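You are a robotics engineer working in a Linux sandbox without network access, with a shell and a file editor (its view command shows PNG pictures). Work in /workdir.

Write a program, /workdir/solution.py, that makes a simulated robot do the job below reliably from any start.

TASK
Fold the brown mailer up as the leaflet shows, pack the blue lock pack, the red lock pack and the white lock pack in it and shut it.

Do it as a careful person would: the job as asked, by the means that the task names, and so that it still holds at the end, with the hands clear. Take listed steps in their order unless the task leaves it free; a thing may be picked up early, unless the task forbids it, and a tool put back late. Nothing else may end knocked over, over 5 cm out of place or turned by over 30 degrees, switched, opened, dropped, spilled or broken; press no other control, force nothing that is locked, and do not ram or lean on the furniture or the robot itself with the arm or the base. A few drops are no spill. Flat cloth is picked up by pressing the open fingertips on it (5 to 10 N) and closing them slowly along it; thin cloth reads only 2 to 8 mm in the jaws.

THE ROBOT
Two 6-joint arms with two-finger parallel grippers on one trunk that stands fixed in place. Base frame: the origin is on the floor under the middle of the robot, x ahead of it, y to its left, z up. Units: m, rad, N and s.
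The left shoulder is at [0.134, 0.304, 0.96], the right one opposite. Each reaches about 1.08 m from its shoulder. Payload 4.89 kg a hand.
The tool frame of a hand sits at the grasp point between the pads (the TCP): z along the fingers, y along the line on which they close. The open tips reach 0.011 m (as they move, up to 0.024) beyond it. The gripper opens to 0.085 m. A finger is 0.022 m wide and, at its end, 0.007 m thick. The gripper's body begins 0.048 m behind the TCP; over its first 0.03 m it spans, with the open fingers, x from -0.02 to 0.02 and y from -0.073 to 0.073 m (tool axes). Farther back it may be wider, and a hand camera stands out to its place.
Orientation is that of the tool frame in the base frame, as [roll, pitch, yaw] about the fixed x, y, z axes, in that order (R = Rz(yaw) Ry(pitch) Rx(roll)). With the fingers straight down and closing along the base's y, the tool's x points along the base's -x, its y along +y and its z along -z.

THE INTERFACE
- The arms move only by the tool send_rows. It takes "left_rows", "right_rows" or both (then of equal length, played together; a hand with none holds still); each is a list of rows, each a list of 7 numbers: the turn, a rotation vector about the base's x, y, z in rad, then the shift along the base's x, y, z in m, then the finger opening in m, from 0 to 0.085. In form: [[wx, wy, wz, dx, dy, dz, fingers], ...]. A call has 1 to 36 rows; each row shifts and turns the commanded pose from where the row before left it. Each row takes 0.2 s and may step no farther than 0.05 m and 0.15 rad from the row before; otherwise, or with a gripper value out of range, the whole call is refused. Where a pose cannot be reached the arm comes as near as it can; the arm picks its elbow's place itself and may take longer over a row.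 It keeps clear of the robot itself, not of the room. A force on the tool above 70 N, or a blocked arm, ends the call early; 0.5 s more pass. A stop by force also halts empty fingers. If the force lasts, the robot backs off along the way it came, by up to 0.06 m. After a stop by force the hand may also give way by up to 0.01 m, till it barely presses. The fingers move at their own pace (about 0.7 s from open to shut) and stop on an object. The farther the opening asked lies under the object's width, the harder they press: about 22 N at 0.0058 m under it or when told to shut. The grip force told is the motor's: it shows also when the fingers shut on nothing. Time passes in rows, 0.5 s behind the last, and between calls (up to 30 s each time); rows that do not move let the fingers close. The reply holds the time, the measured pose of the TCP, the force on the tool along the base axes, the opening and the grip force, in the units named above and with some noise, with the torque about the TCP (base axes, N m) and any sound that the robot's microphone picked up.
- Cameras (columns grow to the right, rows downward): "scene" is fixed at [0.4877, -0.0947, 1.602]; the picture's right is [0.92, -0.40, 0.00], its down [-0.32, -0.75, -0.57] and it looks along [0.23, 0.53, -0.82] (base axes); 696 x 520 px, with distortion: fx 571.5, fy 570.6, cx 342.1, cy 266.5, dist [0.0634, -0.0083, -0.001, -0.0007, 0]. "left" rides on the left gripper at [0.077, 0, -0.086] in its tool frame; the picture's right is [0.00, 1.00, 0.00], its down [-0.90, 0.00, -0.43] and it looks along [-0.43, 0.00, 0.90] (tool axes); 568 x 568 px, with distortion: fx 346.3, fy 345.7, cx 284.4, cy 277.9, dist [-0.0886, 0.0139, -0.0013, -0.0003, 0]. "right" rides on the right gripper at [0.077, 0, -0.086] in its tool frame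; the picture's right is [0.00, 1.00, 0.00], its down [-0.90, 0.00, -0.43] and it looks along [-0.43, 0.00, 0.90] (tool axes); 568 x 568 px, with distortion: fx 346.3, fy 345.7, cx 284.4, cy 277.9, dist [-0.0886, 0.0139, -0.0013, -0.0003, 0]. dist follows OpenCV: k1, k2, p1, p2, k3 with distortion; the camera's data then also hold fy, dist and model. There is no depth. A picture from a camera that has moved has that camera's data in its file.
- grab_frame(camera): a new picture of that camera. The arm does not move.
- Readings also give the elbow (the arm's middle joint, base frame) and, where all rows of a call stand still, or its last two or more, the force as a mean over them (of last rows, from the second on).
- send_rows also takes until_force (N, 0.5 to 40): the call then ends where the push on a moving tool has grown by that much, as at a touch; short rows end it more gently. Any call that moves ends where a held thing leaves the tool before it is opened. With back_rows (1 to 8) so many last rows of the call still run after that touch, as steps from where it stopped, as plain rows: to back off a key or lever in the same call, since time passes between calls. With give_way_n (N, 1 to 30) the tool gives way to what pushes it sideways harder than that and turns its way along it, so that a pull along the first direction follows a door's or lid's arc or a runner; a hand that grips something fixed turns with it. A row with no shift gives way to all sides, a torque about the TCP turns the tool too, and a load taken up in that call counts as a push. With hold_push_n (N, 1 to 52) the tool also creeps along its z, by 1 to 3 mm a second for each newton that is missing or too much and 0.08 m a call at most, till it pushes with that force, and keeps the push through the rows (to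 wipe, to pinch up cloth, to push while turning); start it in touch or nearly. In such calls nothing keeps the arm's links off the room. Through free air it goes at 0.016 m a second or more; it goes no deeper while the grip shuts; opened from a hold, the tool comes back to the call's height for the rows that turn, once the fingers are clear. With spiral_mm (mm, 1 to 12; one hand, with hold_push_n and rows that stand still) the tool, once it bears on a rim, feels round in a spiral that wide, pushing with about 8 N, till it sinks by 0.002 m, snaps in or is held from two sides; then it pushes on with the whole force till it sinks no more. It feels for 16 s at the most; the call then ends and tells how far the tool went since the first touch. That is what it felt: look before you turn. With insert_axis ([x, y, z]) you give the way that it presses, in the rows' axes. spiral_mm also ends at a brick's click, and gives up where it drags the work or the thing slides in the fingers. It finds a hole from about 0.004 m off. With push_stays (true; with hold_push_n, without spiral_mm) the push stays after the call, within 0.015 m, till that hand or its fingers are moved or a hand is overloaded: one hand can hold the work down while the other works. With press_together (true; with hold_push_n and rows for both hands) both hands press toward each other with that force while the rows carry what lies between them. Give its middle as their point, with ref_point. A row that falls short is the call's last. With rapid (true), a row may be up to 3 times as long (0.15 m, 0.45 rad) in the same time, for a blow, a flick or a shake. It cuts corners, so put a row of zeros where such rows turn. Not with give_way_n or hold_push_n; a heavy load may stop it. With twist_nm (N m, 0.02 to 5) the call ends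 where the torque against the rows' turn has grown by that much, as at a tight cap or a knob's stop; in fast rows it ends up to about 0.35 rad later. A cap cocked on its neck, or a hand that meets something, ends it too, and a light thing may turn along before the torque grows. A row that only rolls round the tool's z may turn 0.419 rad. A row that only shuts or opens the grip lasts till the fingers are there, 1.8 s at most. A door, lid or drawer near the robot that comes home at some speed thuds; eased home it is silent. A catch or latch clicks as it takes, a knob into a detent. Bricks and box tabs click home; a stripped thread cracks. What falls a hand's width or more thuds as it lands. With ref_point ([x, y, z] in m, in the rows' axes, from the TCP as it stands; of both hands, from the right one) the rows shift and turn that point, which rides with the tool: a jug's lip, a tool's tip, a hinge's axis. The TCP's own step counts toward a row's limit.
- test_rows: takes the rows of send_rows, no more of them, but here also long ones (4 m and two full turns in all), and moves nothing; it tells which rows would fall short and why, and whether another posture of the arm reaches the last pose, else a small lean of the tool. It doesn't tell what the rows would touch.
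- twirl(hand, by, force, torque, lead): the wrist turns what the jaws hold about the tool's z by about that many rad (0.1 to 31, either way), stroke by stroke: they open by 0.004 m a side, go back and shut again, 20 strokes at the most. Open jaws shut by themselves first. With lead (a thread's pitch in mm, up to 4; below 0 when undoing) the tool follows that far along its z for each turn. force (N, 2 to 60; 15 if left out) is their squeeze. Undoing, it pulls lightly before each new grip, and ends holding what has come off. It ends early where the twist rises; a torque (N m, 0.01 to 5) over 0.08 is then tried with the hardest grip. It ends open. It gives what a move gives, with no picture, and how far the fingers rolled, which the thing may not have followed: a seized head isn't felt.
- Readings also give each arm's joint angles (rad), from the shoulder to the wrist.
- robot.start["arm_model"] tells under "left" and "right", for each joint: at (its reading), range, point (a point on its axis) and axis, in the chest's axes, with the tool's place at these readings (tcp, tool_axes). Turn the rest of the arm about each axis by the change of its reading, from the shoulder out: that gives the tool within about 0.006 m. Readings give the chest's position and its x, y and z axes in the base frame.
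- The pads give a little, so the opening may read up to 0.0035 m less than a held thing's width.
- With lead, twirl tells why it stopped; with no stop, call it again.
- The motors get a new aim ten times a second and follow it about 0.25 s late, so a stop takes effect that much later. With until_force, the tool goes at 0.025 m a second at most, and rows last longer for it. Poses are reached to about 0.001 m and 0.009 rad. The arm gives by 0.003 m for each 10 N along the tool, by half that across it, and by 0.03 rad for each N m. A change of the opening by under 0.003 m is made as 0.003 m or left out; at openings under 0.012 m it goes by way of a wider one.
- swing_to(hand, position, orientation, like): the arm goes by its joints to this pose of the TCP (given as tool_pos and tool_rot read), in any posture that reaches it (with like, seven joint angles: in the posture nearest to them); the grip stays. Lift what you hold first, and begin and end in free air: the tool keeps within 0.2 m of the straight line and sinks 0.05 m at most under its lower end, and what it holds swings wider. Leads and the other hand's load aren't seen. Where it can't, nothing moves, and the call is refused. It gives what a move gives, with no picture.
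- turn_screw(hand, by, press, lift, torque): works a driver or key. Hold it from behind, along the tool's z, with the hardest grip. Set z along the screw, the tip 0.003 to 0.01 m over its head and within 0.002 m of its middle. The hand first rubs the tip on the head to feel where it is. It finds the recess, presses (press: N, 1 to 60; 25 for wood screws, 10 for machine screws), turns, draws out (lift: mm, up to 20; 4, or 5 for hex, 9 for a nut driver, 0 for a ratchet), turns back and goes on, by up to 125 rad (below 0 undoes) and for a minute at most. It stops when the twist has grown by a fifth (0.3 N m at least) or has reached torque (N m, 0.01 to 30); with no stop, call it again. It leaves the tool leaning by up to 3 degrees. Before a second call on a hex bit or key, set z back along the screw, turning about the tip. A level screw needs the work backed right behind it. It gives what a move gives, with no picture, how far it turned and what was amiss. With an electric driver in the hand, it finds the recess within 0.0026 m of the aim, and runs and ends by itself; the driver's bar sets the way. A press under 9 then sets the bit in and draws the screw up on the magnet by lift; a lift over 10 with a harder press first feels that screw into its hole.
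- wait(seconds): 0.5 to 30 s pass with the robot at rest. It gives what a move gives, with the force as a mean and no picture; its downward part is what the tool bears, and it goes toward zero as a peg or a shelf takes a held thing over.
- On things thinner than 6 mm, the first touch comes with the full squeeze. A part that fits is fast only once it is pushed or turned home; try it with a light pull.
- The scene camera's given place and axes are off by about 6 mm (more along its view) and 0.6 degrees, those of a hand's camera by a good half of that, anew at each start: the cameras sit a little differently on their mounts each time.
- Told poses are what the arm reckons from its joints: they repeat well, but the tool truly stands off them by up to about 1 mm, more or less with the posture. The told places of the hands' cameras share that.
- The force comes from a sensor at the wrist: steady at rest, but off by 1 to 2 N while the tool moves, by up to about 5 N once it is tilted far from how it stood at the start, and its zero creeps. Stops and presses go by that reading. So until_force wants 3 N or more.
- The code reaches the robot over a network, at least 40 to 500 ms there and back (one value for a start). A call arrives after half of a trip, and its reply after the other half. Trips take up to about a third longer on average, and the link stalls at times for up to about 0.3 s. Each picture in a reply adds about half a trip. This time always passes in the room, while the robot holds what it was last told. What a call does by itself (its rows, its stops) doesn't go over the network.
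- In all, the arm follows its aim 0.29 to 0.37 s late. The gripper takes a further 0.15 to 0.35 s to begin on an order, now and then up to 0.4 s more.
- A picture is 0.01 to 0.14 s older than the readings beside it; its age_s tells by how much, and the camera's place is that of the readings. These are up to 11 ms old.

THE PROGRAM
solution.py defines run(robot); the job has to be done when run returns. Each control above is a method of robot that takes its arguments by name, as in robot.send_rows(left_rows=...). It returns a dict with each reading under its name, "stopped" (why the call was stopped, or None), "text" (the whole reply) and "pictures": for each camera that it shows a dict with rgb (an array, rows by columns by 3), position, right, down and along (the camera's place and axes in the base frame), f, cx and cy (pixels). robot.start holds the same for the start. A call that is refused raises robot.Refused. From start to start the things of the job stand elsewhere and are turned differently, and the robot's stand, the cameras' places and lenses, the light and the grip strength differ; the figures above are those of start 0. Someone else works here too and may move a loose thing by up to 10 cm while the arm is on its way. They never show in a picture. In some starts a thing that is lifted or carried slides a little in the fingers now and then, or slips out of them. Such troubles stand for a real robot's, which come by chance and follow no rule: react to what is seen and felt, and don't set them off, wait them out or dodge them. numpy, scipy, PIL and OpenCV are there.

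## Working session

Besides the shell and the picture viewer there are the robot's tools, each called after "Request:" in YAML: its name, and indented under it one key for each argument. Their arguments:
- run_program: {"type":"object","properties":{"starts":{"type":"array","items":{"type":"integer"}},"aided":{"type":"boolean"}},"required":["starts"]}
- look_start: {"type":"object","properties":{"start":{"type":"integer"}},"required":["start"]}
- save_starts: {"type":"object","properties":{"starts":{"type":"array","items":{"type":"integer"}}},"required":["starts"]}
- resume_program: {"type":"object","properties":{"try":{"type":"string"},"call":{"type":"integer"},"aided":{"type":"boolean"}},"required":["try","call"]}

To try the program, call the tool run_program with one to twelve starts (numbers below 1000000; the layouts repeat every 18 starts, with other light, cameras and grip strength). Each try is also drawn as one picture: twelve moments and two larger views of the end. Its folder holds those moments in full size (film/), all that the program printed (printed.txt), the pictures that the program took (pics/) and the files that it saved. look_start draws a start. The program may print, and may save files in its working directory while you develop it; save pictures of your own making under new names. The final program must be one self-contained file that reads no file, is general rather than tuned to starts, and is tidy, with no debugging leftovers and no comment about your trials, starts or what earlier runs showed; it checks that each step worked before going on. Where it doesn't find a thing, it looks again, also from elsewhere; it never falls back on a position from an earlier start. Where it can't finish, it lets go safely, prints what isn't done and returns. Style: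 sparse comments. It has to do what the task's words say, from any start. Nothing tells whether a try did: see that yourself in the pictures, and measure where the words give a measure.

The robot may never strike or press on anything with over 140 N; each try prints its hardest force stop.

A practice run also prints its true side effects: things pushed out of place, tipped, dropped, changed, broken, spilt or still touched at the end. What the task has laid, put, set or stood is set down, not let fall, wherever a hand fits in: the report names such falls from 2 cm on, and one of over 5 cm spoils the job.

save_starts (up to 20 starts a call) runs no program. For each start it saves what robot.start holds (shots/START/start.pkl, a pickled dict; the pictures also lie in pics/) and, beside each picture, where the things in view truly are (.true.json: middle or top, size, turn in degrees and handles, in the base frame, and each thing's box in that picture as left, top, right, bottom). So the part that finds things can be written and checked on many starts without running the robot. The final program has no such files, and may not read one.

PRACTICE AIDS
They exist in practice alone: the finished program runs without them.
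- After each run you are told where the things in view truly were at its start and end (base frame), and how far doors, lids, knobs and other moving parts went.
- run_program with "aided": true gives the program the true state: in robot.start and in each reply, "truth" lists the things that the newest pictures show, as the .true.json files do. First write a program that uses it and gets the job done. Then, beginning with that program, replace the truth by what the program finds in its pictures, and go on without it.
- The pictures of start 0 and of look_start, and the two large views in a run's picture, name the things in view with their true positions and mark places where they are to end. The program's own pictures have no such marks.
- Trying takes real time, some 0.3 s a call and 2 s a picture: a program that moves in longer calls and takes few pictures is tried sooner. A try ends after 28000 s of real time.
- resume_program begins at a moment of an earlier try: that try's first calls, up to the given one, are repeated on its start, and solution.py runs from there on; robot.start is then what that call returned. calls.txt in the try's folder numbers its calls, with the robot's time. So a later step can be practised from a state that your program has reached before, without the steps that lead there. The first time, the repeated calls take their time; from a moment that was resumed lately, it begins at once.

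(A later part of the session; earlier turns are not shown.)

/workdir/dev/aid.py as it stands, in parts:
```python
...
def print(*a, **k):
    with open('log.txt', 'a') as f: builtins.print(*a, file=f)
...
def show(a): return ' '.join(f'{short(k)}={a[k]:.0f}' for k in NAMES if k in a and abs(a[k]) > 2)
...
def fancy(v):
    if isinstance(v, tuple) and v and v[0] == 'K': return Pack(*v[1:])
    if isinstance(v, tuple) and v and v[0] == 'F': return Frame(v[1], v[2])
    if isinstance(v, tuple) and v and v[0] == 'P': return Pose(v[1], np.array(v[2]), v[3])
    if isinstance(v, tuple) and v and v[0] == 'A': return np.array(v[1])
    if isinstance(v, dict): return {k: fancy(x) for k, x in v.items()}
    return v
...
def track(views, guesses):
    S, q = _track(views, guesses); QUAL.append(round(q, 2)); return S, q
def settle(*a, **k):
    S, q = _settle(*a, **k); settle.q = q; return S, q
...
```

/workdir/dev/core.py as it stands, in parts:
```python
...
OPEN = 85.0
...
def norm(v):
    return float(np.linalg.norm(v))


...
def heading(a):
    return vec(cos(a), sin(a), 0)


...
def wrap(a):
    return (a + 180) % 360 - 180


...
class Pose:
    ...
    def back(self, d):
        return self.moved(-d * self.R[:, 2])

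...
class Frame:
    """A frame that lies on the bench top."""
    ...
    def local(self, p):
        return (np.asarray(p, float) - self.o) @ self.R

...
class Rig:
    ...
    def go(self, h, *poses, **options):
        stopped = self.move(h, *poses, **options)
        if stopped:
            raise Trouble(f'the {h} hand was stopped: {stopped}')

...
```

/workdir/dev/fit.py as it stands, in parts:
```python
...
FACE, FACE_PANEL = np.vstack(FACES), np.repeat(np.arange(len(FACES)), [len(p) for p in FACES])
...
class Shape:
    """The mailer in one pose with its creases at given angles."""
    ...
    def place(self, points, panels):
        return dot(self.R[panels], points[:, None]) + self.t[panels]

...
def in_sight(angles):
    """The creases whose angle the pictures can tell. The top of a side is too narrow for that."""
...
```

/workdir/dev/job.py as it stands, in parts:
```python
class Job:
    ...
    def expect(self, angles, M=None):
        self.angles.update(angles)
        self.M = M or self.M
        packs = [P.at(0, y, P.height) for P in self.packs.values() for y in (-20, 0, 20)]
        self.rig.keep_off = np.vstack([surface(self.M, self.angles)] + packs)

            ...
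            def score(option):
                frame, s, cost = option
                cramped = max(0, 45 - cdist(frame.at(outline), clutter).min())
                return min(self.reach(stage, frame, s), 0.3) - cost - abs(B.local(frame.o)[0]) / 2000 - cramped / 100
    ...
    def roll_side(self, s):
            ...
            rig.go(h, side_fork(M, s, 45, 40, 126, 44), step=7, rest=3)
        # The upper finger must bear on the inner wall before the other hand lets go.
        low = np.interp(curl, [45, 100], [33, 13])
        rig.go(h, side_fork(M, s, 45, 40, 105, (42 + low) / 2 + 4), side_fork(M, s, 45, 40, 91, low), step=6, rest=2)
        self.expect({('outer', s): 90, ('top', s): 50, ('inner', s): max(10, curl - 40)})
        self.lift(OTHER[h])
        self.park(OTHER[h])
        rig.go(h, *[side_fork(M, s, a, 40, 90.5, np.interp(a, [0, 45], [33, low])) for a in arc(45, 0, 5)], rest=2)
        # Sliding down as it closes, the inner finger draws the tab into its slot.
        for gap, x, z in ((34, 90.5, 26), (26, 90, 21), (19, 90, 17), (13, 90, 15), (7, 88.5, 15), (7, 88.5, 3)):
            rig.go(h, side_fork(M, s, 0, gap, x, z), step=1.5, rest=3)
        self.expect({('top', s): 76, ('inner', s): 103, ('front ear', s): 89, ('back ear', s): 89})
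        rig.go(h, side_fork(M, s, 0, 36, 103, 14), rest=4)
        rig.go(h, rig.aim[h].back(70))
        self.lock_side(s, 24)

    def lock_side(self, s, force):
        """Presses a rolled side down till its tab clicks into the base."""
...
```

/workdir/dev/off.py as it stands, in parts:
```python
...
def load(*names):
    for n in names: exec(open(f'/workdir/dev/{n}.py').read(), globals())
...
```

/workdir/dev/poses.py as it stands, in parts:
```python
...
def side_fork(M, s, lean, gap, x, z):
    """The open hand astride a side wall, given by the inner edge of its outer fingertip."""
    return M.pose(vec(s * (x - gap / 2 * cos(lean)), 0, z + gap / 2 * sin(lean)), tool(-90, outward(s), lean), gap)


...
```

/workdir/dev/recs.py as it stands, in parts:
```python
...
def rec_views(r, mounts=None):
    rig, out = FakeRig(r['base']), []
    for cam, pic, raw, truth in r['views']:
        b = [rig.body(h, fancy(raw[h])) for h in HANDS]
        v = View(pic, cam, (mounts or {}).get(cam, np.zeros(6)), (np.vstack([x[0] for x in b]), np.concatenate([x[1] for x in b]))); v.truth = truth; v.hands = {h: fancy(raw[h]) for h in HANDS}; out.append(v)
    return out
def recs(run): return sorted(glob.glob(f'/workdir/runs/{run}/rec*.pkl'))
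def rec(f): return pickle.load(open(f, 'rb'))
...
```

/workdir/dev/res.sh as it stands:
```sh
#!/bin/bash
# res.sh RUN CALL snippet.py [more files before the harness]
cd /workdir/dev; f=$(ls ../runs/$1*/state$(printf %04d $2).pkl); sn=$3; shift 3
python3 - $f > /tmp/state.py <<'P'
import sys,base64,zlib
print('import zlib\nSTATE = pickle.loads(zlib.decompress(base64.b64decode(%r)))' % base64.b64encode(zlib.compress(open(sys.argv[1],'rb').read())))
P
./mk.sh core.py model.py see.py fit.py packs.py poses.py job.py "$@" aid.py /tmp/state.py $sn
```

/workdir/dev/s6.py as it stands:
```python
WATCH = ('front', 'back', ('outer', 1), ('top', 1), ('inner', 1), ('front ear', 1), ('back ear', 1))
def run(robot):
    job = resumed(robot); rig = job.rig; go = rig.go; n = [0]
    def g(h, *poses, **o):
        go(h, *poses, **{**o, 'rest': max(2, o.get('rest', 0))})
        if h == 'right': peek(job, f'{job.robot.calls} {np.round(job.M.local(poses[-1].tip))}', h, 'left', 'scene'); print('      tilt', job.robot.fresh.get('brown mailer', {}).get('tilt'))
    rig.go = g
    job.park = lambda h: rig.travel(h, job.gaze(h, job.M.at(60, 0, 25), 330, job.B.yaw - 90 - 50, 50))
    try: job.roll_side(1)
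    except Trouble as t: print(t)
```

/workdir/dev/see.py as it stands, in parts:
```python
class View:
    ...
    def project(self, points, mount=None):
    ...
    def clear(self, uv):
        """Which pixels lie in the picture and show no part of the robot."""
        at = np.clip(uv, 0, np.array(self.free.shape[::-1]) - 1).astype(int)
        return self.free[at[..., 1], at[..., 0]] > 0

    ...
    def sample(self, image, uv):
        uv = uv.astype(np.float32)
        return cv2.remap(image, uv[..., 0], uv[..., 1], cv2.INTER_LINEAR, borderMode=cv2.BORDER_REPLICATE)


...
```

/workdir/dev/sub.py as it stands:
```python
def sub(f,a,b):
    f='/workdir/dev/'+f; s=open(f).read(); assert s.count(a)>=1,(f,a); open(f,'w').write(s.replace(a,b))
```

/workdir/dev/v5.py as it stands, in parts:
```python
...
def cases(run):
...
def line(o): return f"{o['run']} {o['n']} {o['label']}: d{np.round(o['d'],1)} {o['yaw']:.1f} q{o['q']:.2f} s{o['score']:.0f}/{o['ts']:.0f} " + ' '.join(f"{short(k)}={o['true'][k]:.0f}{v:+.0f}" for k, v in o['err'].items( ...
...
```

```bash
cd /workdir/runs && for d in 047*; do echo == $d; grep -n "roll_side\|lock_side\|square" $d/log.txt | cut -c1-220; done
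```

```text
== 047_start55
31:[296 t=833 r26] roll_side 1: B[-12.  13.] 0 off(-0,1,0) q[0.8] fr=88 ba=90 tu=-5 Rbe=89 Ro=89 Rt=92 Ri=83
34:[347 t=960 r28] roll_side -1: B[100.  13.] 0 off(0,1,0) q[0.81] Lbe=89 Lo=90 Lt=92 Li=84
== 047_start56
16:[230 t=608 r15] roll_side 1: B[ 1. 13.] 0 off(2,2,0) q[0.84] ba=88 Ro=90 Rt=92 Ri=84
18:[270 t=705 r16] roll_side -1: B[ 0. 13.] 0 off(-1,0,0) q[0.86] Lo=90 Lt=92 Li=85
== 047_start60
== 047_start65
32:[299 t=756 r27] roll_side 1: B[-79.  10.] 0 off(1,-1,0) q[0.81] fr=89 ba=90 Rbe=89 Ro=91 Rt=92 Ri=83
37:[350 t=873 r31] roll_side -1: B[94. -3.] -2 off(4,-16,-2) q[0.76] Lbe=89 Lo=90 Lt=76 Li=100
39:[364 t=897 r32] lock_side -1 34: B[94. -3.] -2 off(-0,-0,-0) q[0.82] 
```

```bash
cd /workdir/dev
python3 - <<'P'
from sub import sub
sub('job.py', """        # Sliding down as it closes, the inner finger draws the tab into its slot.
        for gap, x, z in ((34, 90.5, 26), (26, 90, 21), (19, 90, 17), (13, 90, 15), (7, 88.5, 15), (7, 88.5, 3)):
            rig.go(h, side_fork(M, s, 0, gap, x, z), step=1.5, rest=3)
        self.expect({('top', s): 76, ('inner', s): 103, ('front ear', s): 89, ('back ear', s): 89})
        rig.go(h, side_fork(M, s, 0, 36, 103, 14), rest=4)
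        rig.go(h, rig.aim[h].back(70))
        self.lock_side(s, 24)
""", """        # The fingers rise as they close, or the tab would jam on the base; then they push it into its slot.
        for rise in (1, 2.5):
            for gap, x, z in ((34, 90.5, 24), (27, 90, 14), (20, 90, 14 + rise), (13, 90, 14 + 3 * rise), (7, 88.5, 14 + 4 * rise)):
                rig.go(h, side_fork(M, s, 0, gap, x, z), step=1.5, rest=3)
            closed = rig.gap(h) < 12
            if closed:
                rig.go(h, side_fork(M, s, 0, 7, 88.5, 4), step=1.5, rest=3)
                break
        self.expect({('top', s): 76, ('inner', s): 103, ('front ear', s): 89, ('back ear', s): 89})
        rig.go(h, side_fork(M, s, 0, 30, 100, 14), rest=3)
        rig.go(h, side_fork(M, s, 0, OPEN, 128, 24), step=5, rest=4)
        rig.go(h, rig.aim[h].back(60), step=15)
        if closed:
            self.lock_side(s, 24)
""")
P
./res.sh 047_start60 175 s6.py
```

```text
(no output)
```

Request:
resume_program:
  try: "047_start60"
  call: 175
  aided: true

```text
start 60: the program ran to its end; ended at 621 s after 72 calls; force stops 0; side effects: none; picture: runs/049_start60/film.png
truly, at the start (base frame, m): brown mailer middle [0.72, -0.356, 0.741], turned -122.0 degrees; blue lock pack middle [0.803, -0.062, 0.751], turned 107.0 degrees; brown mailer inside top [0.723, -0.358, 0.743], turned -122.0 degrees; red lock pack middle [0.752, -0.64, 0.751], turned -12.0 degrees; white lock pack middle [0.838, -0.621, 0.751], turned -159.0 degrees; brown mailer right inner wall middle [0.632, -0.496, 0.741], turned to 0.0 degrees (shut 90.0, open 0.0); brown mailer right wall top middle [0.646, -0.474, 0.741], turned to 0.0 degrees (shut 90.0, open 0.0); brown mailer right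 front ear middle [0.606, -0.408, 0.741], turned to -0.0 degrees (shut 90.0, open 0.0); steel press lever middle [0.649, 0.083, 0.755], turned -172.0 degrees; pivot pin middle [0.729, 0.033, 0.77], turned 90.0 degrees; brown mailer right outer wall middle [0.66, -0.451, 0.741], turned to -0.0 degrees (shut 90.0, open 0.0); black thumb nut middle [0.733, 0.1, 0.766], turned 90.0 degrees; brown mailer right back ear middle [0.722, -0.481, 0.741], turned to 0.0 degrees (shut 90.0, open 0.0); red lever ball middle [0.782, 0.03, 0.773], turned 90.0 degrees
truly, at the end (base frame, m): brown mailer middle [0.586, -0.348, 0.742], turned -90.0 degrees; blue lock pack middle [0.803, -0.062, 0.751], turned 107.0 degrees; brown mailer inside top [0.59, -0.348, 0.743], turned -90.0 degrees; red lock pack middle [0.752, -0.64, 0.751], turned -12.0 degrees; white lock pack middle [0.838, -0.621, 0.751], turned -159.0 degrees; brown mailer right wall top middle [0.586, -0.433, 0.788], turned to 95.0 degrees (shut 90.0, open 0.0); brown mailer right lid wing middle [0.651, -0.442, 0.831], turned to 0.0 degrees (shut 90.0, open 0.0); brown mailer right inner wall middle [0.586, -0.43, 0.765], turned to 84.1 degrees (shut 90.0, open 0.0); brown mailer right outer wall middle [0.586, -0.437, 0.765], turned to 89.4 degrees (shut 90.0, open 0.0); brown mailer right front ear middle [0.559, -0.433, 0.764], turned to 89.3 degrees (shut 90.0, open 0.0); brown mailer lid middle [0.651, -0.348, 0.83], turned to -20.4 degrees (shut 90.0, open 0.0); brown mailer tuck flap middle [0.675, -0.349, 0.89], turned to -1.0 degrees (shut 90.0, open 0.0); brown mailer back wall middle [0.634, -0.348, 0.765], turned to 88.5 degrees (shut 90.0, open 0.0); brown mailer front wall middle [0.539, -0.348, 0.765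], turned to 88.7 degrees (shut 90.0, open 0.0); brown mailer left lid wing middle [0.651, -0.255, 0.831], turned to 0.0 degrees (shut 90.0, open 0.0); brown mailer left back ear middle [0.614, -0.265, 0.764], turned to 93.3 degrees (shut 90.0, open 0.0)
truly, parts that move: brown mailer right inner wall turns from 90 (shut) to 0 (open) degrees: 0 at the start, 0 to 109.6 on the way, 84.1 at the end; brown mailer right wall top turns from 90 (shut) to 0 (open) degrees: 0 at the start, 0 to 95 on the way, 95 at the end; brown mailer right front ear turns from 90 (shut) to 0 (open) degrees: -0 at the start, -0 to 107.9 on the way, 89.3 at the end; brown mailer right outer wall turns from 90 (shut) to 0 (open) degrees: -0 at the start, -0 to 92 on the way, 89.4 at the end; brown mailer right back ear turns from 90 (shut) to 0 (open) degrees: 0 at the start, 0 to 102.9 on the way, 89.3 at the end; brown mailer tuck flap turns from 90 (shut) to 0 (open) degrees: -1.1 at the start, -1.1 to -1 on the way, -1 at the end; brown mailer left lid wing turns from 90 (shut) to 0 (open) degrees: 0 at the start, 0 to 0 on the way, 0 at the end; brown mailer right lid wing turns from 90 (shut) to 0 (open) degrees: 0 at the start, 0 to 0 on the way, 0 at the end
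```

```bash
cd /workdir/runs/049_start60 && grep -v "^ *tilt 0" log.txt; cat ../047_start60/log.txt | cut -c1-200; cat ../047_start60/printed.txt; sed -n 205,250p ../047_start60/calls.txt | cut -c1-200
```

```text
  185 [183. -38. -33.] fr=84 ba=82 Rfe=95 Rbe=93 M [1. 0.] 0 F [-0.1 -0.3 -2.5] err [-0.4  0.3  1.1] gap 0.0
  188 [98. -0. 77.] fr=84 ba=82 Rfe=95 Rbe=93 Ro=83 Rt=6 Ri=5 M [1. 0.] 0 F [ 0.8 -0.3 -2.9] err [-0.1 -0.   1. ] gap 0.0
  191 [112.  -0.  58.] fr=84 ba=82 Rfe=95 Rbe=93 Ro=85 Rt=4 Ri=4 M [1. 0.] 0 F [ 0.2 -0.3 -2.2] err [-0.8  0.1  0.8] gap 39.9
  194 [77. -0. 47.] fr=84 ba=82 Rfe=108 Rbe=103 Ro=92 Rt=47 Ri=12 M [1. 0.] 0 F [ 3.1 -0.4 -1.4] err [0.2 0.2 2.3] gap 41.3
  202 [70. -0. 33.] fr=84 ba=83 Rfe=96 Rbe=94 Ro=91 Rt=89 Ri=38 M [-12.   0.] 0 F [-0.5 -0.   3.8] err [0.2 0.8 1.4] gap 40.3
  205 [74.  0. 24.] fr=84 ba=84 Rfe=92 Rbe=90 Ro=89 Rt=92 Ri=53 M [-9.  0.] 0 F [-1.9  0.1  3. ] err [0.1 0.3 1. ] gap 34.3
  208 [77. -0. 14.] fr=84 ba=84 Rfe=89 Rbe=89 Ro=88 Rt=94 Ri=58 M [-0. -1.] 0 F [-1.5 -0.1  1.8] err [-0.1  0.6  0.9] gap 28.0
  212 [80.  0. 15.] fr=84 ba=84 Rfe=89 Rbe=89 Ro=89 Rt=88 Ri=72 M [1. 0.] 0 F [-1.3 -1.2 -0.5] err [-0.2  0.1  0.4] gap 21.3
  215 [84.  0. 17.] fr=84 ba=84 Rfe=89 Rbe=89 Ro=89 Rt=75 Ri=96 M [1. 0.] 0 F [-1.7 -0.6  0.1] err [-0.7 -0.2 -0.2] gap 14.7
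  218 [85.  0. 18.] fr=84 ba=84 Rfe=89 Rbe=89 Ro=90 Rt=71 Ri=110 M [-0. -1.] 0 F [-1.1 -0.2 -0.7] err [ 0.3 -0.5  0.1] gap 9.1
   [221]  heard: click
  221 [85.  0.  4.] fr=88 ba=88 Rfe=89 Rbe=89 Ro=90 Rt=84 Ri=96 M [ 1. -1.] 0 F [-0.9 -0.7  7.5] err [0.3 0.4 2.2] gap 9.1
  224 [85.  0. 14.] fr=88 ba=88 Rfe=89 Rbe=89 Ro=89 Rt=84 Ri=95 M [ 1. -1.] 0 F [-1.  -0.9 -0.4] err [-0.  -0.5 -0.4] gap 30.1
  227 [85. -0. 24.] fr=88 ba=88 Rfe=89 Rbe=89 Ro=89 Rt=84 Ri=95 M [ 1. -1.] 0 F [-1.1 -0.4  0.2] err [-0.2  0.5  0.5] gap 85.1
  230 [85. -0. 84.] fr=88 ba=88 Rfe=89 Rbe=89 Ro=89 Rt=84 Ri=95 M [ 1. -1.] 0 F [-1.3 -0.6 -0.2] err [ 0.2  0.  -0.1] gap 85.1
  234 [84.  3. 55.] fr=88 ba=88 Rfe=89 Rbe=89 Ro=89 Rt=84 Ri=95 M [ 1. -1.] 0 F [-0.9 -0.5 -0.2] err [ 0.2  0.  -0.5] gap 0.0
  238 [84.  3. 40.] fr=89 ba=88 Rfe=89 Rbe=89 Ro=89 Rt=95 Ri=84 M [ 1. -1.] 0 F [-2.6 -5.8 19.1] err [0.2 0.2 8.2] gap 0.0
  241 [84.  3. 38.] fr=89 ba=88 Rfe=89 Rbe=89 Ro=89 Rt=95 Ri=84 M [1. 0.] 0 F [-2.4 -7.2 24.2] err [ 0.3  0.4 10.2] gap 0.0
   confirm 0.54
calibrate 9 0.95 740.7 [-0.  -0.1]
   [27] white PACK ERR [ 0. -5.] 34.0 0
edge 574.1 -89.88 [358, 358, 348, 348, 358] 0 1 1
   confirm 0.44
[42 t=116 r6] drag: B[16. 50.] -86 off(-15,16,4) q[0.8] Li=6 Ri=9 ERR Ri=-0+9
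[58 t=156 r7] drag: B[ 3. 36.] -90 off(-1,3,0) q[0.79]  ERR Ri=-0+8
[85 t=242 r8] fold_wall 1 158: B[ 2. 37.] -90 off(-1,-2,-0) q[0.85] ba=90 li=-21 Lbe=-36 Rbe=-34 ERR Ri=-0+8
   [110] blue PACK ERR [-8. 16.] 34.0 0
[110 t=318 r10] fold_wall -1 158: B[ 2. 38.] -90 off(-1,0,0) q[0.88] fr=93 ba=80 Lfe=-39 Rfe=-41
[121 t=359 r11] carry: B[-10.  11.] 0 off(0,0,0) q[0.8] Ri=4
[148 t=436 r12] fold_ears -1 162: B[-10.  12.] 0 off(-0,1,-0) q[0.83] fr=86 Lfe=90 Lbe=93
[175 t=512 r13] fold_ears 1 162: B[-9. 12.] 0 off(0,0,-0) q[0.82] tu=-5 Rfe=94 Rbe=94
   [204]  heard: thud
roll the right side over: the right hand found nothing to press on
   [227] row 16 (right hand): the force on the tool passed 
looking again: the left hand was stopped on its way: stopped in row 16 (right hand): the force on the tool passed its limit at 78 N (the readings are from after the stop) (hand on the other arm); the 
   [242] row 16 (left hand): the force on the tool passed i
FAILED the left hand was stopped on its way: stopped in row 16 (left hand): the force on the tool passed its limit at 74 N (the readings are from after the stop) (hand on the other arm); the commanded pose is now the measured one roll_side 1 242
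205 599.6 s send_rows
206 601.5 s send_rows
207 603.7 s send_rows
208 605.7 s send_rows
209 607.6 s send_rows
210 609.6 s send_rows
211 611.3 s send_rows
212 613.3 s send_rows
213 616.5 s send_rows
214 622.7 s send_rows
215 623.1 s grab_frame
216 623.7 s grab_frame
217 643.2 s send_rows
218 647.0 s send_rows
219 647.4 s grab_frame
220 651.8 s send_rows
221 652.2 s grab_frame
222 656.1 s send_rows
223 656.5 s grab_frame
224 662.2 s send_rows
225 662.6 s grab_frame
226 667.6 s send_rows
227 671.5 s send_rows
228 675.5 s send_rows
229 679.3 s send_rows
230 679.7 s grab_frame
231 680.2 s grab_frame
232 700.0 s send_rows
233 703.8 s send_rows
234 704.1 s grab_frame
235 708.5 s send_rows
236 708.8 s grab_frame
237 712.8 s send_rows
238 713.1 s grab_frame
239 718.9 s send_rows
240 719.2 s grab_frame
241 724.2 s send_rows
242 728.1 s send_rows
```

```bash
cd /workdir/dev && cat recs.py v5.py v6.py off.py; tail -30 v5.out | cut -c1-220
```

```text
# recorded looks
exec(open('/workdir/dev/off.py').read()); load('poses', 'job')
_src = open('/workdir/dev/aid.py').read(); _p = print; exec(_src[:_src.index('_track, _settle')]); print = _p
class FakeRig(Rig):
    def __init__(self, base): self.base = base
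def rec_views(r, mounts=None):
    rig, out = FakeRig(r['base']), []
    for cam, pic, raw, truth in r['views']:
        b = [rig.body(h, fancy(raw[h])) for h in HANDS]
        v = View(pic, cam, (mounts or {}).get(cam, np.zeros(6)), (np.vstack([x[0] for x in b]), np.concatenate([x[1] for x in b]))); v.truth = truth; v.hands = {h: fancy(raw[h]) for h in HANDS}; out.append(v)
    return out
def recs(run): return sorted(glob.glob(f'/workdir/runs/{run}/rec*.pkl'))
def rec(f): return pickle.load(open(f, 'rb'))
def rec_truth(r):
    T = {}
    for v in r['views']: T.update(v[3])
    return (tframe(T['brown mailer']) if 'brown mailer' in T else None), {k: T[v]['now'] for k, v in NAMES.items() if v in T}, T
def draw(view, shape, half=190, zoom=2):
    c = view.project(shape.M.at(0, 45, 25)).astype(int); x, y = np.clip(c - half, 0, np.array(view.rgb.shape[1::-1]) - 2 * half)
    im = cv2.resize(view.picture['rgb'][y:y + 2 * half, x:x + 2 * half, ::-1], None, fx=zoom, fy=zoom, interpolation=cv2.INTER_CUBIC)
    im = (255 * (im / 255.) ** .75).astype(np.uint8); f = cv2.resize(view.free[y:y + 2 * half, x:x + 2 * half], im.shape[1::-1]); im[f == 0] //= 2
    _, uv, way, _, cut = shape.outline(view)
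    for p, k in zip((uv - (x, y) + .5) * zoom - .5, cut): cv2.circle(im, tuple(np.round(p * 16).astype(int)), 20, (0, 0, 255) if k else (255, 255, 0), -1, cv2.LINE_AA, 4)
    return im
RUNS = [d.split('/')[-1] for d in sorted(glob.glob('/workdir/runs/03[568]_*'))]
def calibrated(run):
    r = rec(f'/workdir/runs/{run}/rec002.pkl'); mounts = {c: np.zeros(6) for c in ('left', 'right', 'scene')}
    V = rec_views(r, mounts); M = rec_truth(r)[0]
    S, q = settle(Shape(M, {}), V, [], (14, 8, 5, 3, 2, 2), True)
    return S, q, mounts, M, V
exec(open('/workdir/dev/recs.py').read())
from multiprocessing import Pool
cv2.setNumThreads(1)
MO = pickle.load(open('mounts.pkl','rb'))
ALL = {**{r: r for r in MO}, '040_start43': '038_start43', '041_start43': '038_start43', **{f'04{i}_start39': '038_start39' for i in range(2,7)}, '037_start29': '036_start29'}
def cases(run):
    mo, z = MO[ALL[run]]; before = None
    for f in recs(run):
        r = rec(f)
        if r['kind'] != 'follow': continue
        M, a, T = rec_truth(r); st = fancy(r['state']); lift = lambda F: Frame(vec(*F.o[:2], z), F.yaw)
        guess = Shape(lift(st['M']), {k: float(v) for k, v in st['angles'].items()})
        if M is None: M = st['M']
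        yield f, r, rec_views(r, mo)[:2], [guess] + ([before] if before else []), M, a
        before = Shape(lift(M), {**st['angles'], **a})
def one(run):
    out = []
    for f, r, V, G, M, a in cases(run):
        t = time.time(); S, q = track(V, G); t = time.time() - t
        out.append(dict(run=run, n=int(f[-7:-4]), label=r['label'], d=M.local(S.M.o)[:2], yaw=wrap(S.M.yaw - M.yaw), err={k: S.angles.get(k, 0) - v for k, v in a.items()}, true=a, q=q, score=S.score(V), ts=Shape(Frame(vec(*M.o[:2], S.M.o[2]), M.yaw), {**G[0].angles, **a}).score(V), t=t, S=(plain(S.M), S.angles)))
    return out
def line(o): return f"{o['run']} {o['n']} {o['label']}: d{np.round(o['d'],1)} {o['yaw']:.1f} q{o['q']:.2f} s{o['score']:.0f}/{o['ts']:.0f} " + ' '.join(f"{short(k)}={o['true'][k]:.0f}{v:+.0f}" for k, v in o['err'].items() if k[0] != 'top' and abs(v + (o['err'].get(('top', k[1]), 0) if k[0] == 'inner' else 0)) > (3.5 if k in ('front','back','lid') else 7))
if __name__ == '__main__':
    runs = [r for r in ALL if any(r.startswith(a) for a in sys.argv[1:]) and os.path.isdir('/workdir/runs/' + r)]
    with Pool(2) as p: R = sum(p.map(one, runs, 1), [])
    pickle.dump(R, open('v5.pkl', 'wb'))
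    for o in R:
        if norm(o['d']) > 2.5 or abs(o['yaw']) > 1.3 or '=' in line(o) or o['q'] < .6: print(line(o))
    print(len(R), 'time', np.mean([o['t'] for o in R]), 'q', np.percentile([o['q'] for o in R], [0, 5, 50]))
exec(open('/workdir/dev/v5.py').read().split("if __name__")[0])
run=sys.argv[1]; ims=[]
R={(o['run'],o['n']):o for o in pickle.load(open('v5.pkl','rb'))}
for f, r, V, G, M, a in cases(run):
    n=int(f[-7:-4])
    if str(n) in sys.argv[3:]:
        if sys.argv[2]=='t': S=settle(Shape(Frame(vec(*M.o[:2],G[0].M.o[2]),M.yaw),{**G[0].angles,**a}),V,[],(3,2,2))[0]
        else: S=Shape(fancy(R[run,n]['S'][0]),R[run,n]['S'][1])
        ims.append(np.hstack([draw(v,S,150,3) for v in V]))
cv2.imwrite('m0.png',np.vstack(ims))
# offline helpers
import pickle, json, glob, time, sys, os
def load(*names):
    for n in names: exec(open(f'/workdir/dev/{n}.py').read(), globals())
load('core', 'model', 'see', 'fit', 'packs')
def start(k): return pickle.load(open(f'/workdir/shots/{k}/start.pkl', 'rb'))
def truth0(k):
    T = {}
    for c in ('scene', 'left', 'right'):
        d = json.load(open(f'/workdir/shots/{k}/pics/000_{c}.true.json')); d = d.get('things', d) if isinstance(d, dict) else d
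        T.update({t['name']: t for t in d})
    return T
def tframe(t): return Frame(vec(1000 * t['centre'][0], 1000 * t['centre'][1], 740), t['yaw'])
class Start:
    def __init__(self, k): self.start = start(k)
def screens(rig):
    b = [rig.body(h, rig.aim[h]) for h in HANDS]
    return np.vstack([x[0] for x in b]), np.concatenate([x[1] for x in b])
038_start41 51 shut: d[ 0.3 -0.7] 0.1 q0.73 s301/276 fr=89-4 tu=98-8 Li=85-7
038_start41 53 shut: d[ 1.  -0.3] 0.2 q0.81 s319/286 fr=89-4 Li=85-6
038_start41 55 shut: d[ 0.6 -0.2] 0.4 q0.77 s310/289 fr=89-4 tu=97-7 Li=85-6
038_start43 12 carry: d[-0.4 -0. ] 0.4 q0.86 s508/503 fr=93-4
038_start43 39 pack red: d[-0.7 -0.2] 0.1 q0.84 s472/439 Li=85+9
038_start43 43 pack white: d[-0.9 -0.1] 0.1 q0.84 s481/451 Li=85+9
038_start43 45 shut: d[0.2 0.2] -0.2 q0.77 s345/321 Li=85+9 Ri=85-2
038_start43 46 carry: d[-0.6  0.2] 0.5 q0.77 s413/391 Li=85+9
038_start43 48 shut: d[-0.7 -0. ] 0.3 q0.87 s374/351 Li=85-23 Ri=85-2
038_start43 52 shut: d[-0.5  0.3] 0.1 q0.84 s369/357 Ri=85+0
038_start47 13 fold_wall 1 158: d[-0.7 -0.5] -0.4 q0.88 s363/371 Lfe=-0+8
038_start47 15 fold_wall -1 158: d[-0.1 -0.4] 0.4 q0.88 s491/462 Rw=0+8
038_start47 51 shut: d[-0. -0.] 0.1 q0.78 s299/290 Li=85+9
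038_start50 40 pack blue: d[4.5 3. ] -0.9 q0.15 s-1950/-2412 
038_start50 44 pack red: d[28.6 15.2] -3.5 q0.18 s-1724/-2241 
038_start50 48 pack white: d[37.1 17.4] -1.8 q0.18 s-1557/-2098 
038_start50 49 shut: d[25.8 18.4] -1.1 q0.20 s-1590/-2106 
038_start50 50 shut: d[26. 18.] -1.5 q0.20 s-1556/-2100 
038_start50 51 shut: d[35.2 19.4] -0.2 q0.21 s-1540/-2101 
038_start50 52 shut: d[36.8 17.3] -1.8 q0.18 s-1556/-2095 
038_start52 43 pack red: d[-0.3 -0.4] -0.3 q0.77 s459/447 Li=85+10
038_start52 47 pack white: d[-0.3 -0.1] -0.2 q0.80 s465/447 Li=85+10
038_start52 49 shut: d[-0.4 -0.7] -0.5 q0.77 s288/250 Li=85+18
041_start43 45 shut: d[0.3 0.4] -0.1 q0.73 s307/262 fr=89-4 ba=91+5 li=92-9
044_start39 33 roll_side 1: d[78.3  1. ] 0.7 q0.38 s-388/327 li=-17+82 tu=-1-21 Lfe=92-89 Lw=-0-28 Rfe=94-106 Rbe=85-99 Rw=1+119 Ri=62-62
410 time 3.874629886557416 q [0.13565891 0.72975114 0.83835163]

real	14m3.613s
user	22m40.022s
sys	0m6.038s
```

```bash
cd /workdir/dev && export OMP_NUM_THREADS=1 OPENBLAS_NUM_THREADS=1 && python3 v6.py 038_start50 t 36 40
```

```text
(no output)
```

View /workdir/dev/m0.png

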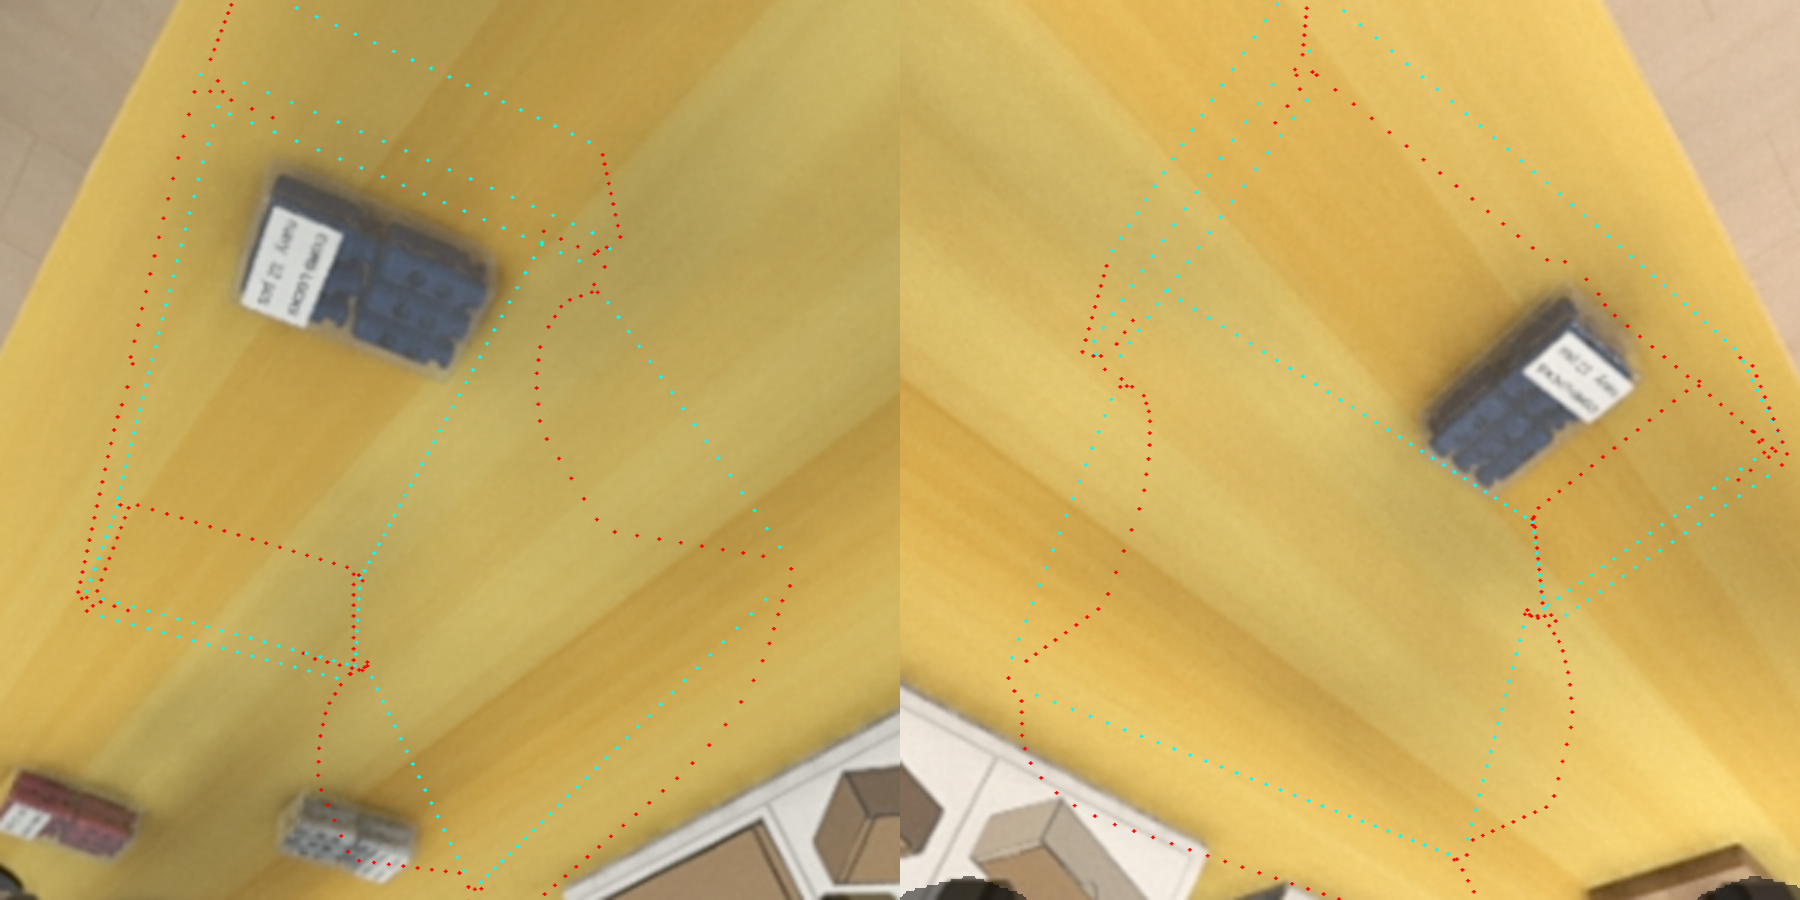

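```bash
cd /workdir/runs && cut -c1-200 038_start50/log.txt | sed -n 1,60p
```

```text
edge 576.9 -134.95 [-413, -393, -323, -443, -393] 15 -1 1
   [36] row 6 (right hand): touch; the commanded pose now 
put -0.5 33.9
[43 t=103 r5] move_aside red: B[  0. 126.] 10 off(0,0,0) tilt=0 
[61 t=145 r7] drag: B[ 2. 64.] 69 off(11,25,-8) tilt=0 
[78 t=181 r9] drag: B[18. 38.] 92 off(3,2,2) tilt=0 
[107 t=261 r11] fold_wall 1 158: B[19. 39.] 92 off(1,-1,0) tilt=0 ba=93 li=-25 Lbe=-41 Rbe=-41
[135 t=336 r13] fold_wall -1 158: B[19. 39.] 91 off(0,0,-1) tilt=0 fr=91 ba=84 Lfe=-35
[146 t=365 r14] carry: B[89. 12.] -0 off(-1,1,-0) tilt=0 Rfe=-35
[174 t=437 r16] fold_ears -1 162: B[89. 12.] -0 off(0,0,0) tilt=0 fr=84 Lfe=92 Lbe=93
[186 t=470 r17] carry: B[-30.  11.] -0 off(-0,0,-0) tilt=0 
[214 t=540 r19] fold_ears 1 162: B[-30.  11.] -0 off(0,0,0) tilt=0 Rfe=94 Rbe=94
[243 t=619 r21] roll_side 1: B[-30.  12.] -0 off(1,1,0) tilt=0 Rfe=89 Rbe=89 Ro=90 Rt=74 Ri=105
   [248]  heard: click
[258 t=648 r23] lock_side 1 24: B[-29.  12.] -0 off(1,1,0) tilt=0 Rt=94 Ri=85
[270 t=680 r24] carry: B[89. 10.] -0 off(-1,-1,-0) tilt=0 fr=89
[302 t=759 r26] roll_side -1: B[89. 11.] -0 off(-1,1,0) tilt=0 ba=89 Lfe=89 Lbe=89 Lo=90 Lt=77 Li=102
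   [307]  heard: click
[320 t=798 r28] lock_side -1 24: B[89. 11.] -0 off(0,0,0) tilt=0 Lt=95 Li=84
[334 t=834 r29] carry: B[20. 73.] 15 off(-0,-1,-0) tilt=0 
[361 t=899 r31] fold_wing -1 163: B[20. 73.] 15 off(0,0,0) tilt=0 li=-26 Lw=96
[387 t=965 r33] fold_tuck 115: B[19. 75.] 16 off(-0,2,1) tilt=0 li=-20 tu=52
[414 t=1034 r35] fold_wing 1 163: B[21. 73.] 14 off(1,-2,-2) tilt=0 li=-26 Rw=96
put 14.9 65.9
   [424]  heard: thud
   pack moved blue [-3.  2.  0.] 428
   held [ 0.1 -2.1 -3.1] 0 lean 22
   held [-0.6 -2.2 -3.4] 0 lean 22
   [437] row 9 (right hand): touch; the commanded pose now 
put -2.9 33.9
   no truth for the mailer
[448 t=1107 r40] pack blue: B[21. 73.] 14 off(0,0,0) tilt=? 
   held [ 0.1 -1.6 -2.1] 0 lean 12
   held [-0.3 -1.6 -1.7] 0 lean 12
put -4.3 33.9
   no truth for the mailer
[471 t=1154 r44] pack red: B[21. 73.] 14 off(0,0,0) tilt=? 
   pack blue [-9.  1.  8.] -1 0
   pack red [-12.  -2.   8.] -1 0
   held [ 0.2 -1.2 -2.7] 0 lean 12
   held [-0.  -1.  -2.2] 0 lean 12
   [483] row 9 (right hand): touch; the commanded pose now 
put 0.4 33.9
   no truth for the mailer
[494 t=1201 r48] pack white: B[21. 73.] 14 off(0,0,0) tilt=? 
   pack white [-1. -2.  8.] -180 0
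shut the lid: the left hand found nothing to press on
   no truth for the mailer
[512 t=1244 r49] shut: B[21. 73.] 14 off(0,0,0) tilt=? 
shut the lid: the left hand found nothing to press on
   no truth for the mailer
[530 t=1286 r50] shut: B[21. 73.] 14 off(0,0,0) tilt=? 
shut the lid: the left hand found nothing to press on
   no truth for the mailer
[548 t=1329 r51] shut: B[21. 73.] 14 off(0,0,0) tilt=? 
shut the lid: the left hand found nothing to press on
   no truth for the mailer
[566 t=1372 r52] shut: B[21. 73.] 14 off(0,0,0) tilt=? 
```

```bash
cd /workdir/dev && export OMP_NUM_THREADS=1 OPENBLAS_NUM_THREADS=1 && python3 - <<'P'
exec(open('/workdir/dev/v5.py').read().split("if __name__")[0])
R=pickle.load(open('v5.pkl','rb'))
for o in R:
    e=o['err']
    big=[k for k,v in e.items() if k[0]!='top' and abs(v+(e.get(('top',k[1]),0) if k[0]=='inner' else 0))>(6 if k in('front','back','lid') else 15) and k in in_sight(o['true'])]
    if o['run']!='038_start50' and (norm(o['d'])>2.5 or abs(o['yaw'])>1.3 or o['q']<.66 or big): print(line(o))
P
```

```text
035_start11 8 fold_wall 1 158: d[-1.3  0.3] 0.2 q0.70 s148/93 li=-23-22 tu=-1+23 Lw=0-23 Rw=0+16
035_start11 17 roll_side -1: d[ 11.8 655.6] 3.3 q0.32 s17/0 
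035_start4 4 drag: d[-34.   27.5] -14.9 q0.19 s-123/442 fr=0+4 ba=-0+13 li=-0-26 Lbe=0+67 Lw=0+85 Lo=0+68 Li=0+25
035_start4 11 fold_wall -1 158: d[-396.4  188.6] -134.9 q0.14 s-1008/-53 
036_start28 25 shut: d[-0.5  0.7] 0.1 q0.71 s308/261 ba=91+4 li=92-9
036_start31 19 roll_side -1: d[0.6 2.4] 0.1 q0.82 s437/401 
036_start31 32 shut: d[-0.5  1. ] -0.4 q0.73 s343/309 ba=91+4 li=92-8
038_start38 15 fold_wall -1 158: d[-105.6  139.4] 12.8 q0.14 s-371/-360 ba=45-44 li=-20+6 tu=1-37 Lbe=-11-23 Lo=-2+32 Li=-0+20 Rbe=-5-36 Rw=0+115
038_start38 28 roll_side 1: d[-347.2  157.5] 133.0 q0.35 s-1570/-108 
038_start40 51 shut: d[  0.6 -44.6] 4.7 q0.30 s-113/390 fr=90-83 li=12-31 tu=93+35 Lw=99-136 Lo=89-86 Li=85-80 Rw=93-40
038_start40 54 shut: d[0.1 1. ] 0.3 q0.77 s347/335 fr=89-4 tu=102-8 Ri=85+14
038_start41 49 shut: d[ 0.7 -0.2] 0.1 q0.84 s345/334 Li=85+3
038_start41 51 shut: d[ 0.3 -0.7] 0.1 q0.73 s301/276 fr=89-4 tu=98-8 Li=85-7
038_start41 53 shut: d[ 1.  -0.3] 0.2 q0.81 s319/286 fr=89-4 Li=85-6
038_start41 55 shut: d[ 0.6 -0.2] 0.4 q0.77 s310/289 fr=89-4 tu=97-7 Li=85-6
038_start43 45 shut: d[0.2 0.2] -0.2 q0.77 s345/321 Li=85+9 Ri=85-2
038_start43 48 shut: d[-0.7 -0. ] 0.3 q0.87 s374/351 Li=85-23 Ri=85-2
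038_start43 52 shut: d[-0.5  0.3] 0.1 q0.84 s369/357 Ri=85+0
038_start52 49 shut: d[-0.4 -0.7] -0.5 q0.77 s288/250 Li=85+18
041_start43 45 shut: d[0.3 0.4] -0.1 q0.73 s307/262 fr=89-4 ba=91+5 li=92-9
044_start39 33 roll_side 1: d[78.3  1. ] 0.7 q0.38 s-388/327 li=-17+82 tu=-1-21 Lfe=92-89 Lw=-0-28 Rfe=94-106 Rbe=85-99 Rw=1+119 Ri=62-62
```

```bash
cd /workdir/dev && export OMP_NUM_THREADS=1 OPENBLAS_NUM_THREADS=1 && cat > /tmp/t.py <<'P'
exec(open('/workdir/dev/v5.py').read().split("if __name__")[0])
for run,n in (('044_start39',33),('038_start40',51),('035_start4',4),('035_start11',8)):
    for f, r, V, G, M, a in cases(run):
        if int(f[-7:-4])==n:
            print(run,n,'true',show(a))
            for g in G: print('  guess',np.round(M.local(g.M.o)[:2]),round(wrap(g.M.yaw-M.yaw)),show(g.angles),round(g.score(V)))
            S,q=track(V,G); print('  ->',np.round(M.local(S.M.o)[:2]),round(wrap(S.M.yaw-M.yaw)),show(S.angles),q)
P
python3 /tmp/t.py
```

```text
044_start39 33 true fr=89 ba=88 li=-17 Lfe=92 Rfe=94 Rbe=85 Rt=43 Ri=62
  guess [80. -0.] 2 fr=89 ba=89 li=-17 Lfe=92 Lbe=92 Rfe=89 Rbe=89 Ro=90 Rt=76 Ri=103 -735
  guess [80. -0.] 2 fr=89 ba=89 li=-17 Lfe=92 Lbe=92 Rfe=94 Rbe=91 Ro=47 Rt=43 Ri=62 -767
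  -> [78.  1.] 1 fr=89 ba=87 li=65 tu=-22 Lfe=3 Lbe=92 Lw=-28 Lo=9 Rfe=-12 Rbe=-14 Rw=120 0.38474295190713104
038_start40 51 true fr=90 ba=90 li=12 tu=93 Lw=99 Lo=89 Lt=94 Li=85 Rfe=89 Rw=93 Ro=89 Rt=94 Ri=85
  guess [33.  1.] -8 fr=87 ba=89 li=-24 tu=50 Lfe=89 Lbe=89 Lw=100 Lo=89 Lt=94 Li=85 Rfe=89 Rbe=89 Rw=93 Ro=89 Rt=94 Ri=85 -1044
  guess [33.  1.] -8 fr=87 ba=89 li=-24 tu=50 Lfe=89 Lbe=89 Lw=100 Lo=89 Lt=94 Li=85 Rfe=89 Rbe=89 Rw=93 Ro=89 Rt=94 Ri=85 -1044
  -> [  1. -45.] 5 fr=7 ba=90 li=-19 tu=128 Lfe=-36 Lbe=76 Lw=-37 Lo=4 Li=5 Rfe=89 Rbe=89 Rw=53 Ro=89 Rt=94 Ri=91 0.29819694868238555
035_start4 4 true 
  guess [-2. 71.] -37  -762
  -> [-34.  28.] -15 fr=4 ba=13 li=-26 tu=4 Lfe=6 Lbe=67 Lw=85 Lo=68 Li=25 Rfe=11 Rbe=54 Rw=4 Ro=-4 Ri=-2 0.19225037257824143
035_start11 8 true ba=92 li=-23 Lbe=-39 Rbe=-39
  guess [-1.  1.] 0 ba=88 li=-22 Lbe=-33 Rbe=-33 -35
  guess [-1.  1.] 0  -395
  -> [-1.  0.] 0 ba=92 li=-45 tu=22 Lfe=-2 Lbe=-42 Lw=-23 Rfe=-2 Rbe=-40 Rw=16 0.6954838709677419
```

```bash
cd /workdir/dev && export OMP_NUM_THREADS=1 OPENBLAS_NUM_THREADS=1 && cat > v14.py <<'P'
exec(open('/workdir/dev/recs.py').read())
def bare_share(shape, views):
    n=b=0
    for view in views:
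        uv = view.project(shape.place(FACE, FACE_PANEL)); c=view.clear(uv)
        n+=c.sum(); b+=(c & (view.sample(view.yellow, uv[None])[0] > 0.6)).sum()
    return b/max(n,1), n
for f in sorted(glob.glob('/workdir/runs/04[7-9]*/rec*.pkl')):
    r=rec(f)
    if r['kind']!='confirm': continue
    st=fancy(r['state']); V=rec_views(r,st['mounts']); S=Shape(st['M'],st['angles'])
    q=settle(S,V,[],(5,3,2))[1]; b,n=bare_share(S,V); sc=S.score(V)
    out=f"{f[14:25]} {f[-7:-4]} {r['label'][:16]:16} q{q:.2f} b{b:.3f} n{n} s{sc:.0f} |"
    for d in (15,30,75):
        T=[Shape(Frame(S.M.o+d*heading(a),S.M.yaw),S.angles) for a in range(0,360,45)]
        out+=f" {d}: q{np.max([settle(t,V,[],(5,3,2))[1] for t in T]):.2f} b{np.min([bare_share(t,V)[0] for t in T]):.3f}/{np.median([bare_share(t,V)[0] for t in T]):.2f} s{np.max([t.score(V) for t in T]):.0f}"
    print(out)
P
python3 v14.py
```

```text
047_start55 010 drag             q0.37 b0.000 n152 s31 | 15: q0.28 b0.000/0.01 s-17 30: q0.17 b0.000/0.05 s-23 75: q0.16 b0.000/0.03 s-40
047_start55 012 drag             q0.52 b0.000 n122 s25 | 15: q0.29 b0.000/0.03 s-10 30: q0.21 b0.000/0.05 s-31 75: q0.08 b0.000/0.10 s-46
047_start55 014 drag             q0.52 b0.000 n122 s25 | 15: q0.20 b0.000/0.04 s-4 30: q0.23 b0.021/0.06 s-31 75: q0.14 b0.000/0.11 s-41
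047_start55 016 drag             q0.45 b0.000 n702 s218 | 15: q0.41 b0.000/0.01 s110 30: q0.23 b0.000/0.04 s40 75: q0.22 b0.000/0.09 s-59
047_start55 020 carry            q0.42 b0.000 n144 s-5 | 15: q0.13 b0.000/0.01 s-9 30: q0.27 b0.000/0.03 s-17 75: q0.29 b0.000/0.03 s-8
047_start55 023 carry            q0.33 b0.000 n146 s18 | 15: q0.39 b0.000/0.01 s-8 30: q0.33 b0.000/0.03 s-6 75: q0.30 b0.000/0.02 s-13
047_start55 025 lock_side 1 24   q0.49 b0.000 n178 s29 | 15: q0.37 b0.000/0.00 s8 30: q0.32 b0.000/0.00 s2 75: q0.33 b0.000/0.00 s-8
047_start56 013 fold_ears 1 162  q0.53 b0.000 n153 s37 | 15: q0.44 b0.000/0.01 s8 30: q0.42 b0.000/0.02 s-0 75: q0.49 b0.000/0.02 s-5
047_start60 005 drag             q0.44 b0.000 n143 s65 | 15: q0.21 b0.000/0.04 s-37 30: q0.14 b0.000/0.07 s-50 75: q0.21 b0.000/0.10 s-40
047_start65 008 drag             q0.56 b0.000 n123 s59 | 15: q0.27 b0.000/0.04 s-9 30: q0.18 b0.000/0.04 s-46 75: q0.18 b0.000/0.09 s-39
047_start65 010 drag             q0.36 b0.000 n123 s51 | 15: q0.25 b0.000/0.04 s-5 30: q0.11 b0.000/0.04 s-32 75: q0.09 b0.000/0.09 s-47
047_start65 012 drag             q0.29 b0.000 n703 s213 | 15: q0.38 b0.000/0.01 s133 30: q0.22 b0.000/0.02 s62 75: q0.20 b0.000/0.05 s-64
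047_start65 014 fold_wall 1 160  q0.29 b0.000 n701 s198 | 15: q0.36 b0.000/0.01 s125 30: q0.22 b0.000/0.02 s60 75: q0.20 b0.000/0.05 s-70
047_start65 016 fold_wall 1 162  q0.36 b0.000 n700 s231 | 15: q0.42 b0.000/0.01 s138 30: q0.20 b0.000/0.02 s61 75: q0.20 b0.000/0.05 s-64
047_start65 024 carry            q0.46 b0.000 n158 s13 | 15: q0.16 b0.000/0.02 s-18 30: q0.27 b0.007/0.03 s-11 75: q0.40 b0.000/0.03 s-14
047_start65 026 lock_side 1 24   q0.34 b0.000 n181 s9 | 15: q0.30 b0.000/0.00 s-3 30: q0.30 b0.000/0.00 s-8 75: q0.30 b0.000/0.00 s-7
047_start65 029 carry            q0.48 b0.000 n490 s97 | 15: q0.22 b0.000/0.00 s17 30: q0.26 b0.000/0.01 s-35 75: q0.17 b0.000/0.01 s-53
047_start65 030 lock_side -1 24  q0.17 b0.000 n171 s-26 | 15: q0.24 b0.000/0.00 s-27 30: q0.21 b0.000/0.01 s-26 75: q0.19 b0.000/0.16 s-25
047_start65 034 carry            q0.45 b0.000 n557 s130 | 15: q0.30 b0.000/0.02 s34 30: q0.20 b0.000/0.07 s-24 75: q0.11 b0.000/0.22 s-92
047_start65 036 fold_tuck 115    q0.55 b0.000 n497 s86 | 15: q0.24 b0.009/0.05 s5 30: q0.27 b0.057/0.11 s-105 75: q0.22 b0.089/0.34 s-86
047_start65 042 shut             q0.54 b0.000 n336 s77 | 15: q0.32 b0.000/0.01 s1 30: q0.26 b0.000/0.05 s-17 75: q0.19 b0.000/0.15 s-36
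049_start60 014 lock_side 1 24   q0.54 b0.000 n599 s179 | 15: q0.30 b0.000/0.03 s-58 30: q0.25 b0.000/0.04 s-75 75: q0.19 b0.013/0.08 s-142
```

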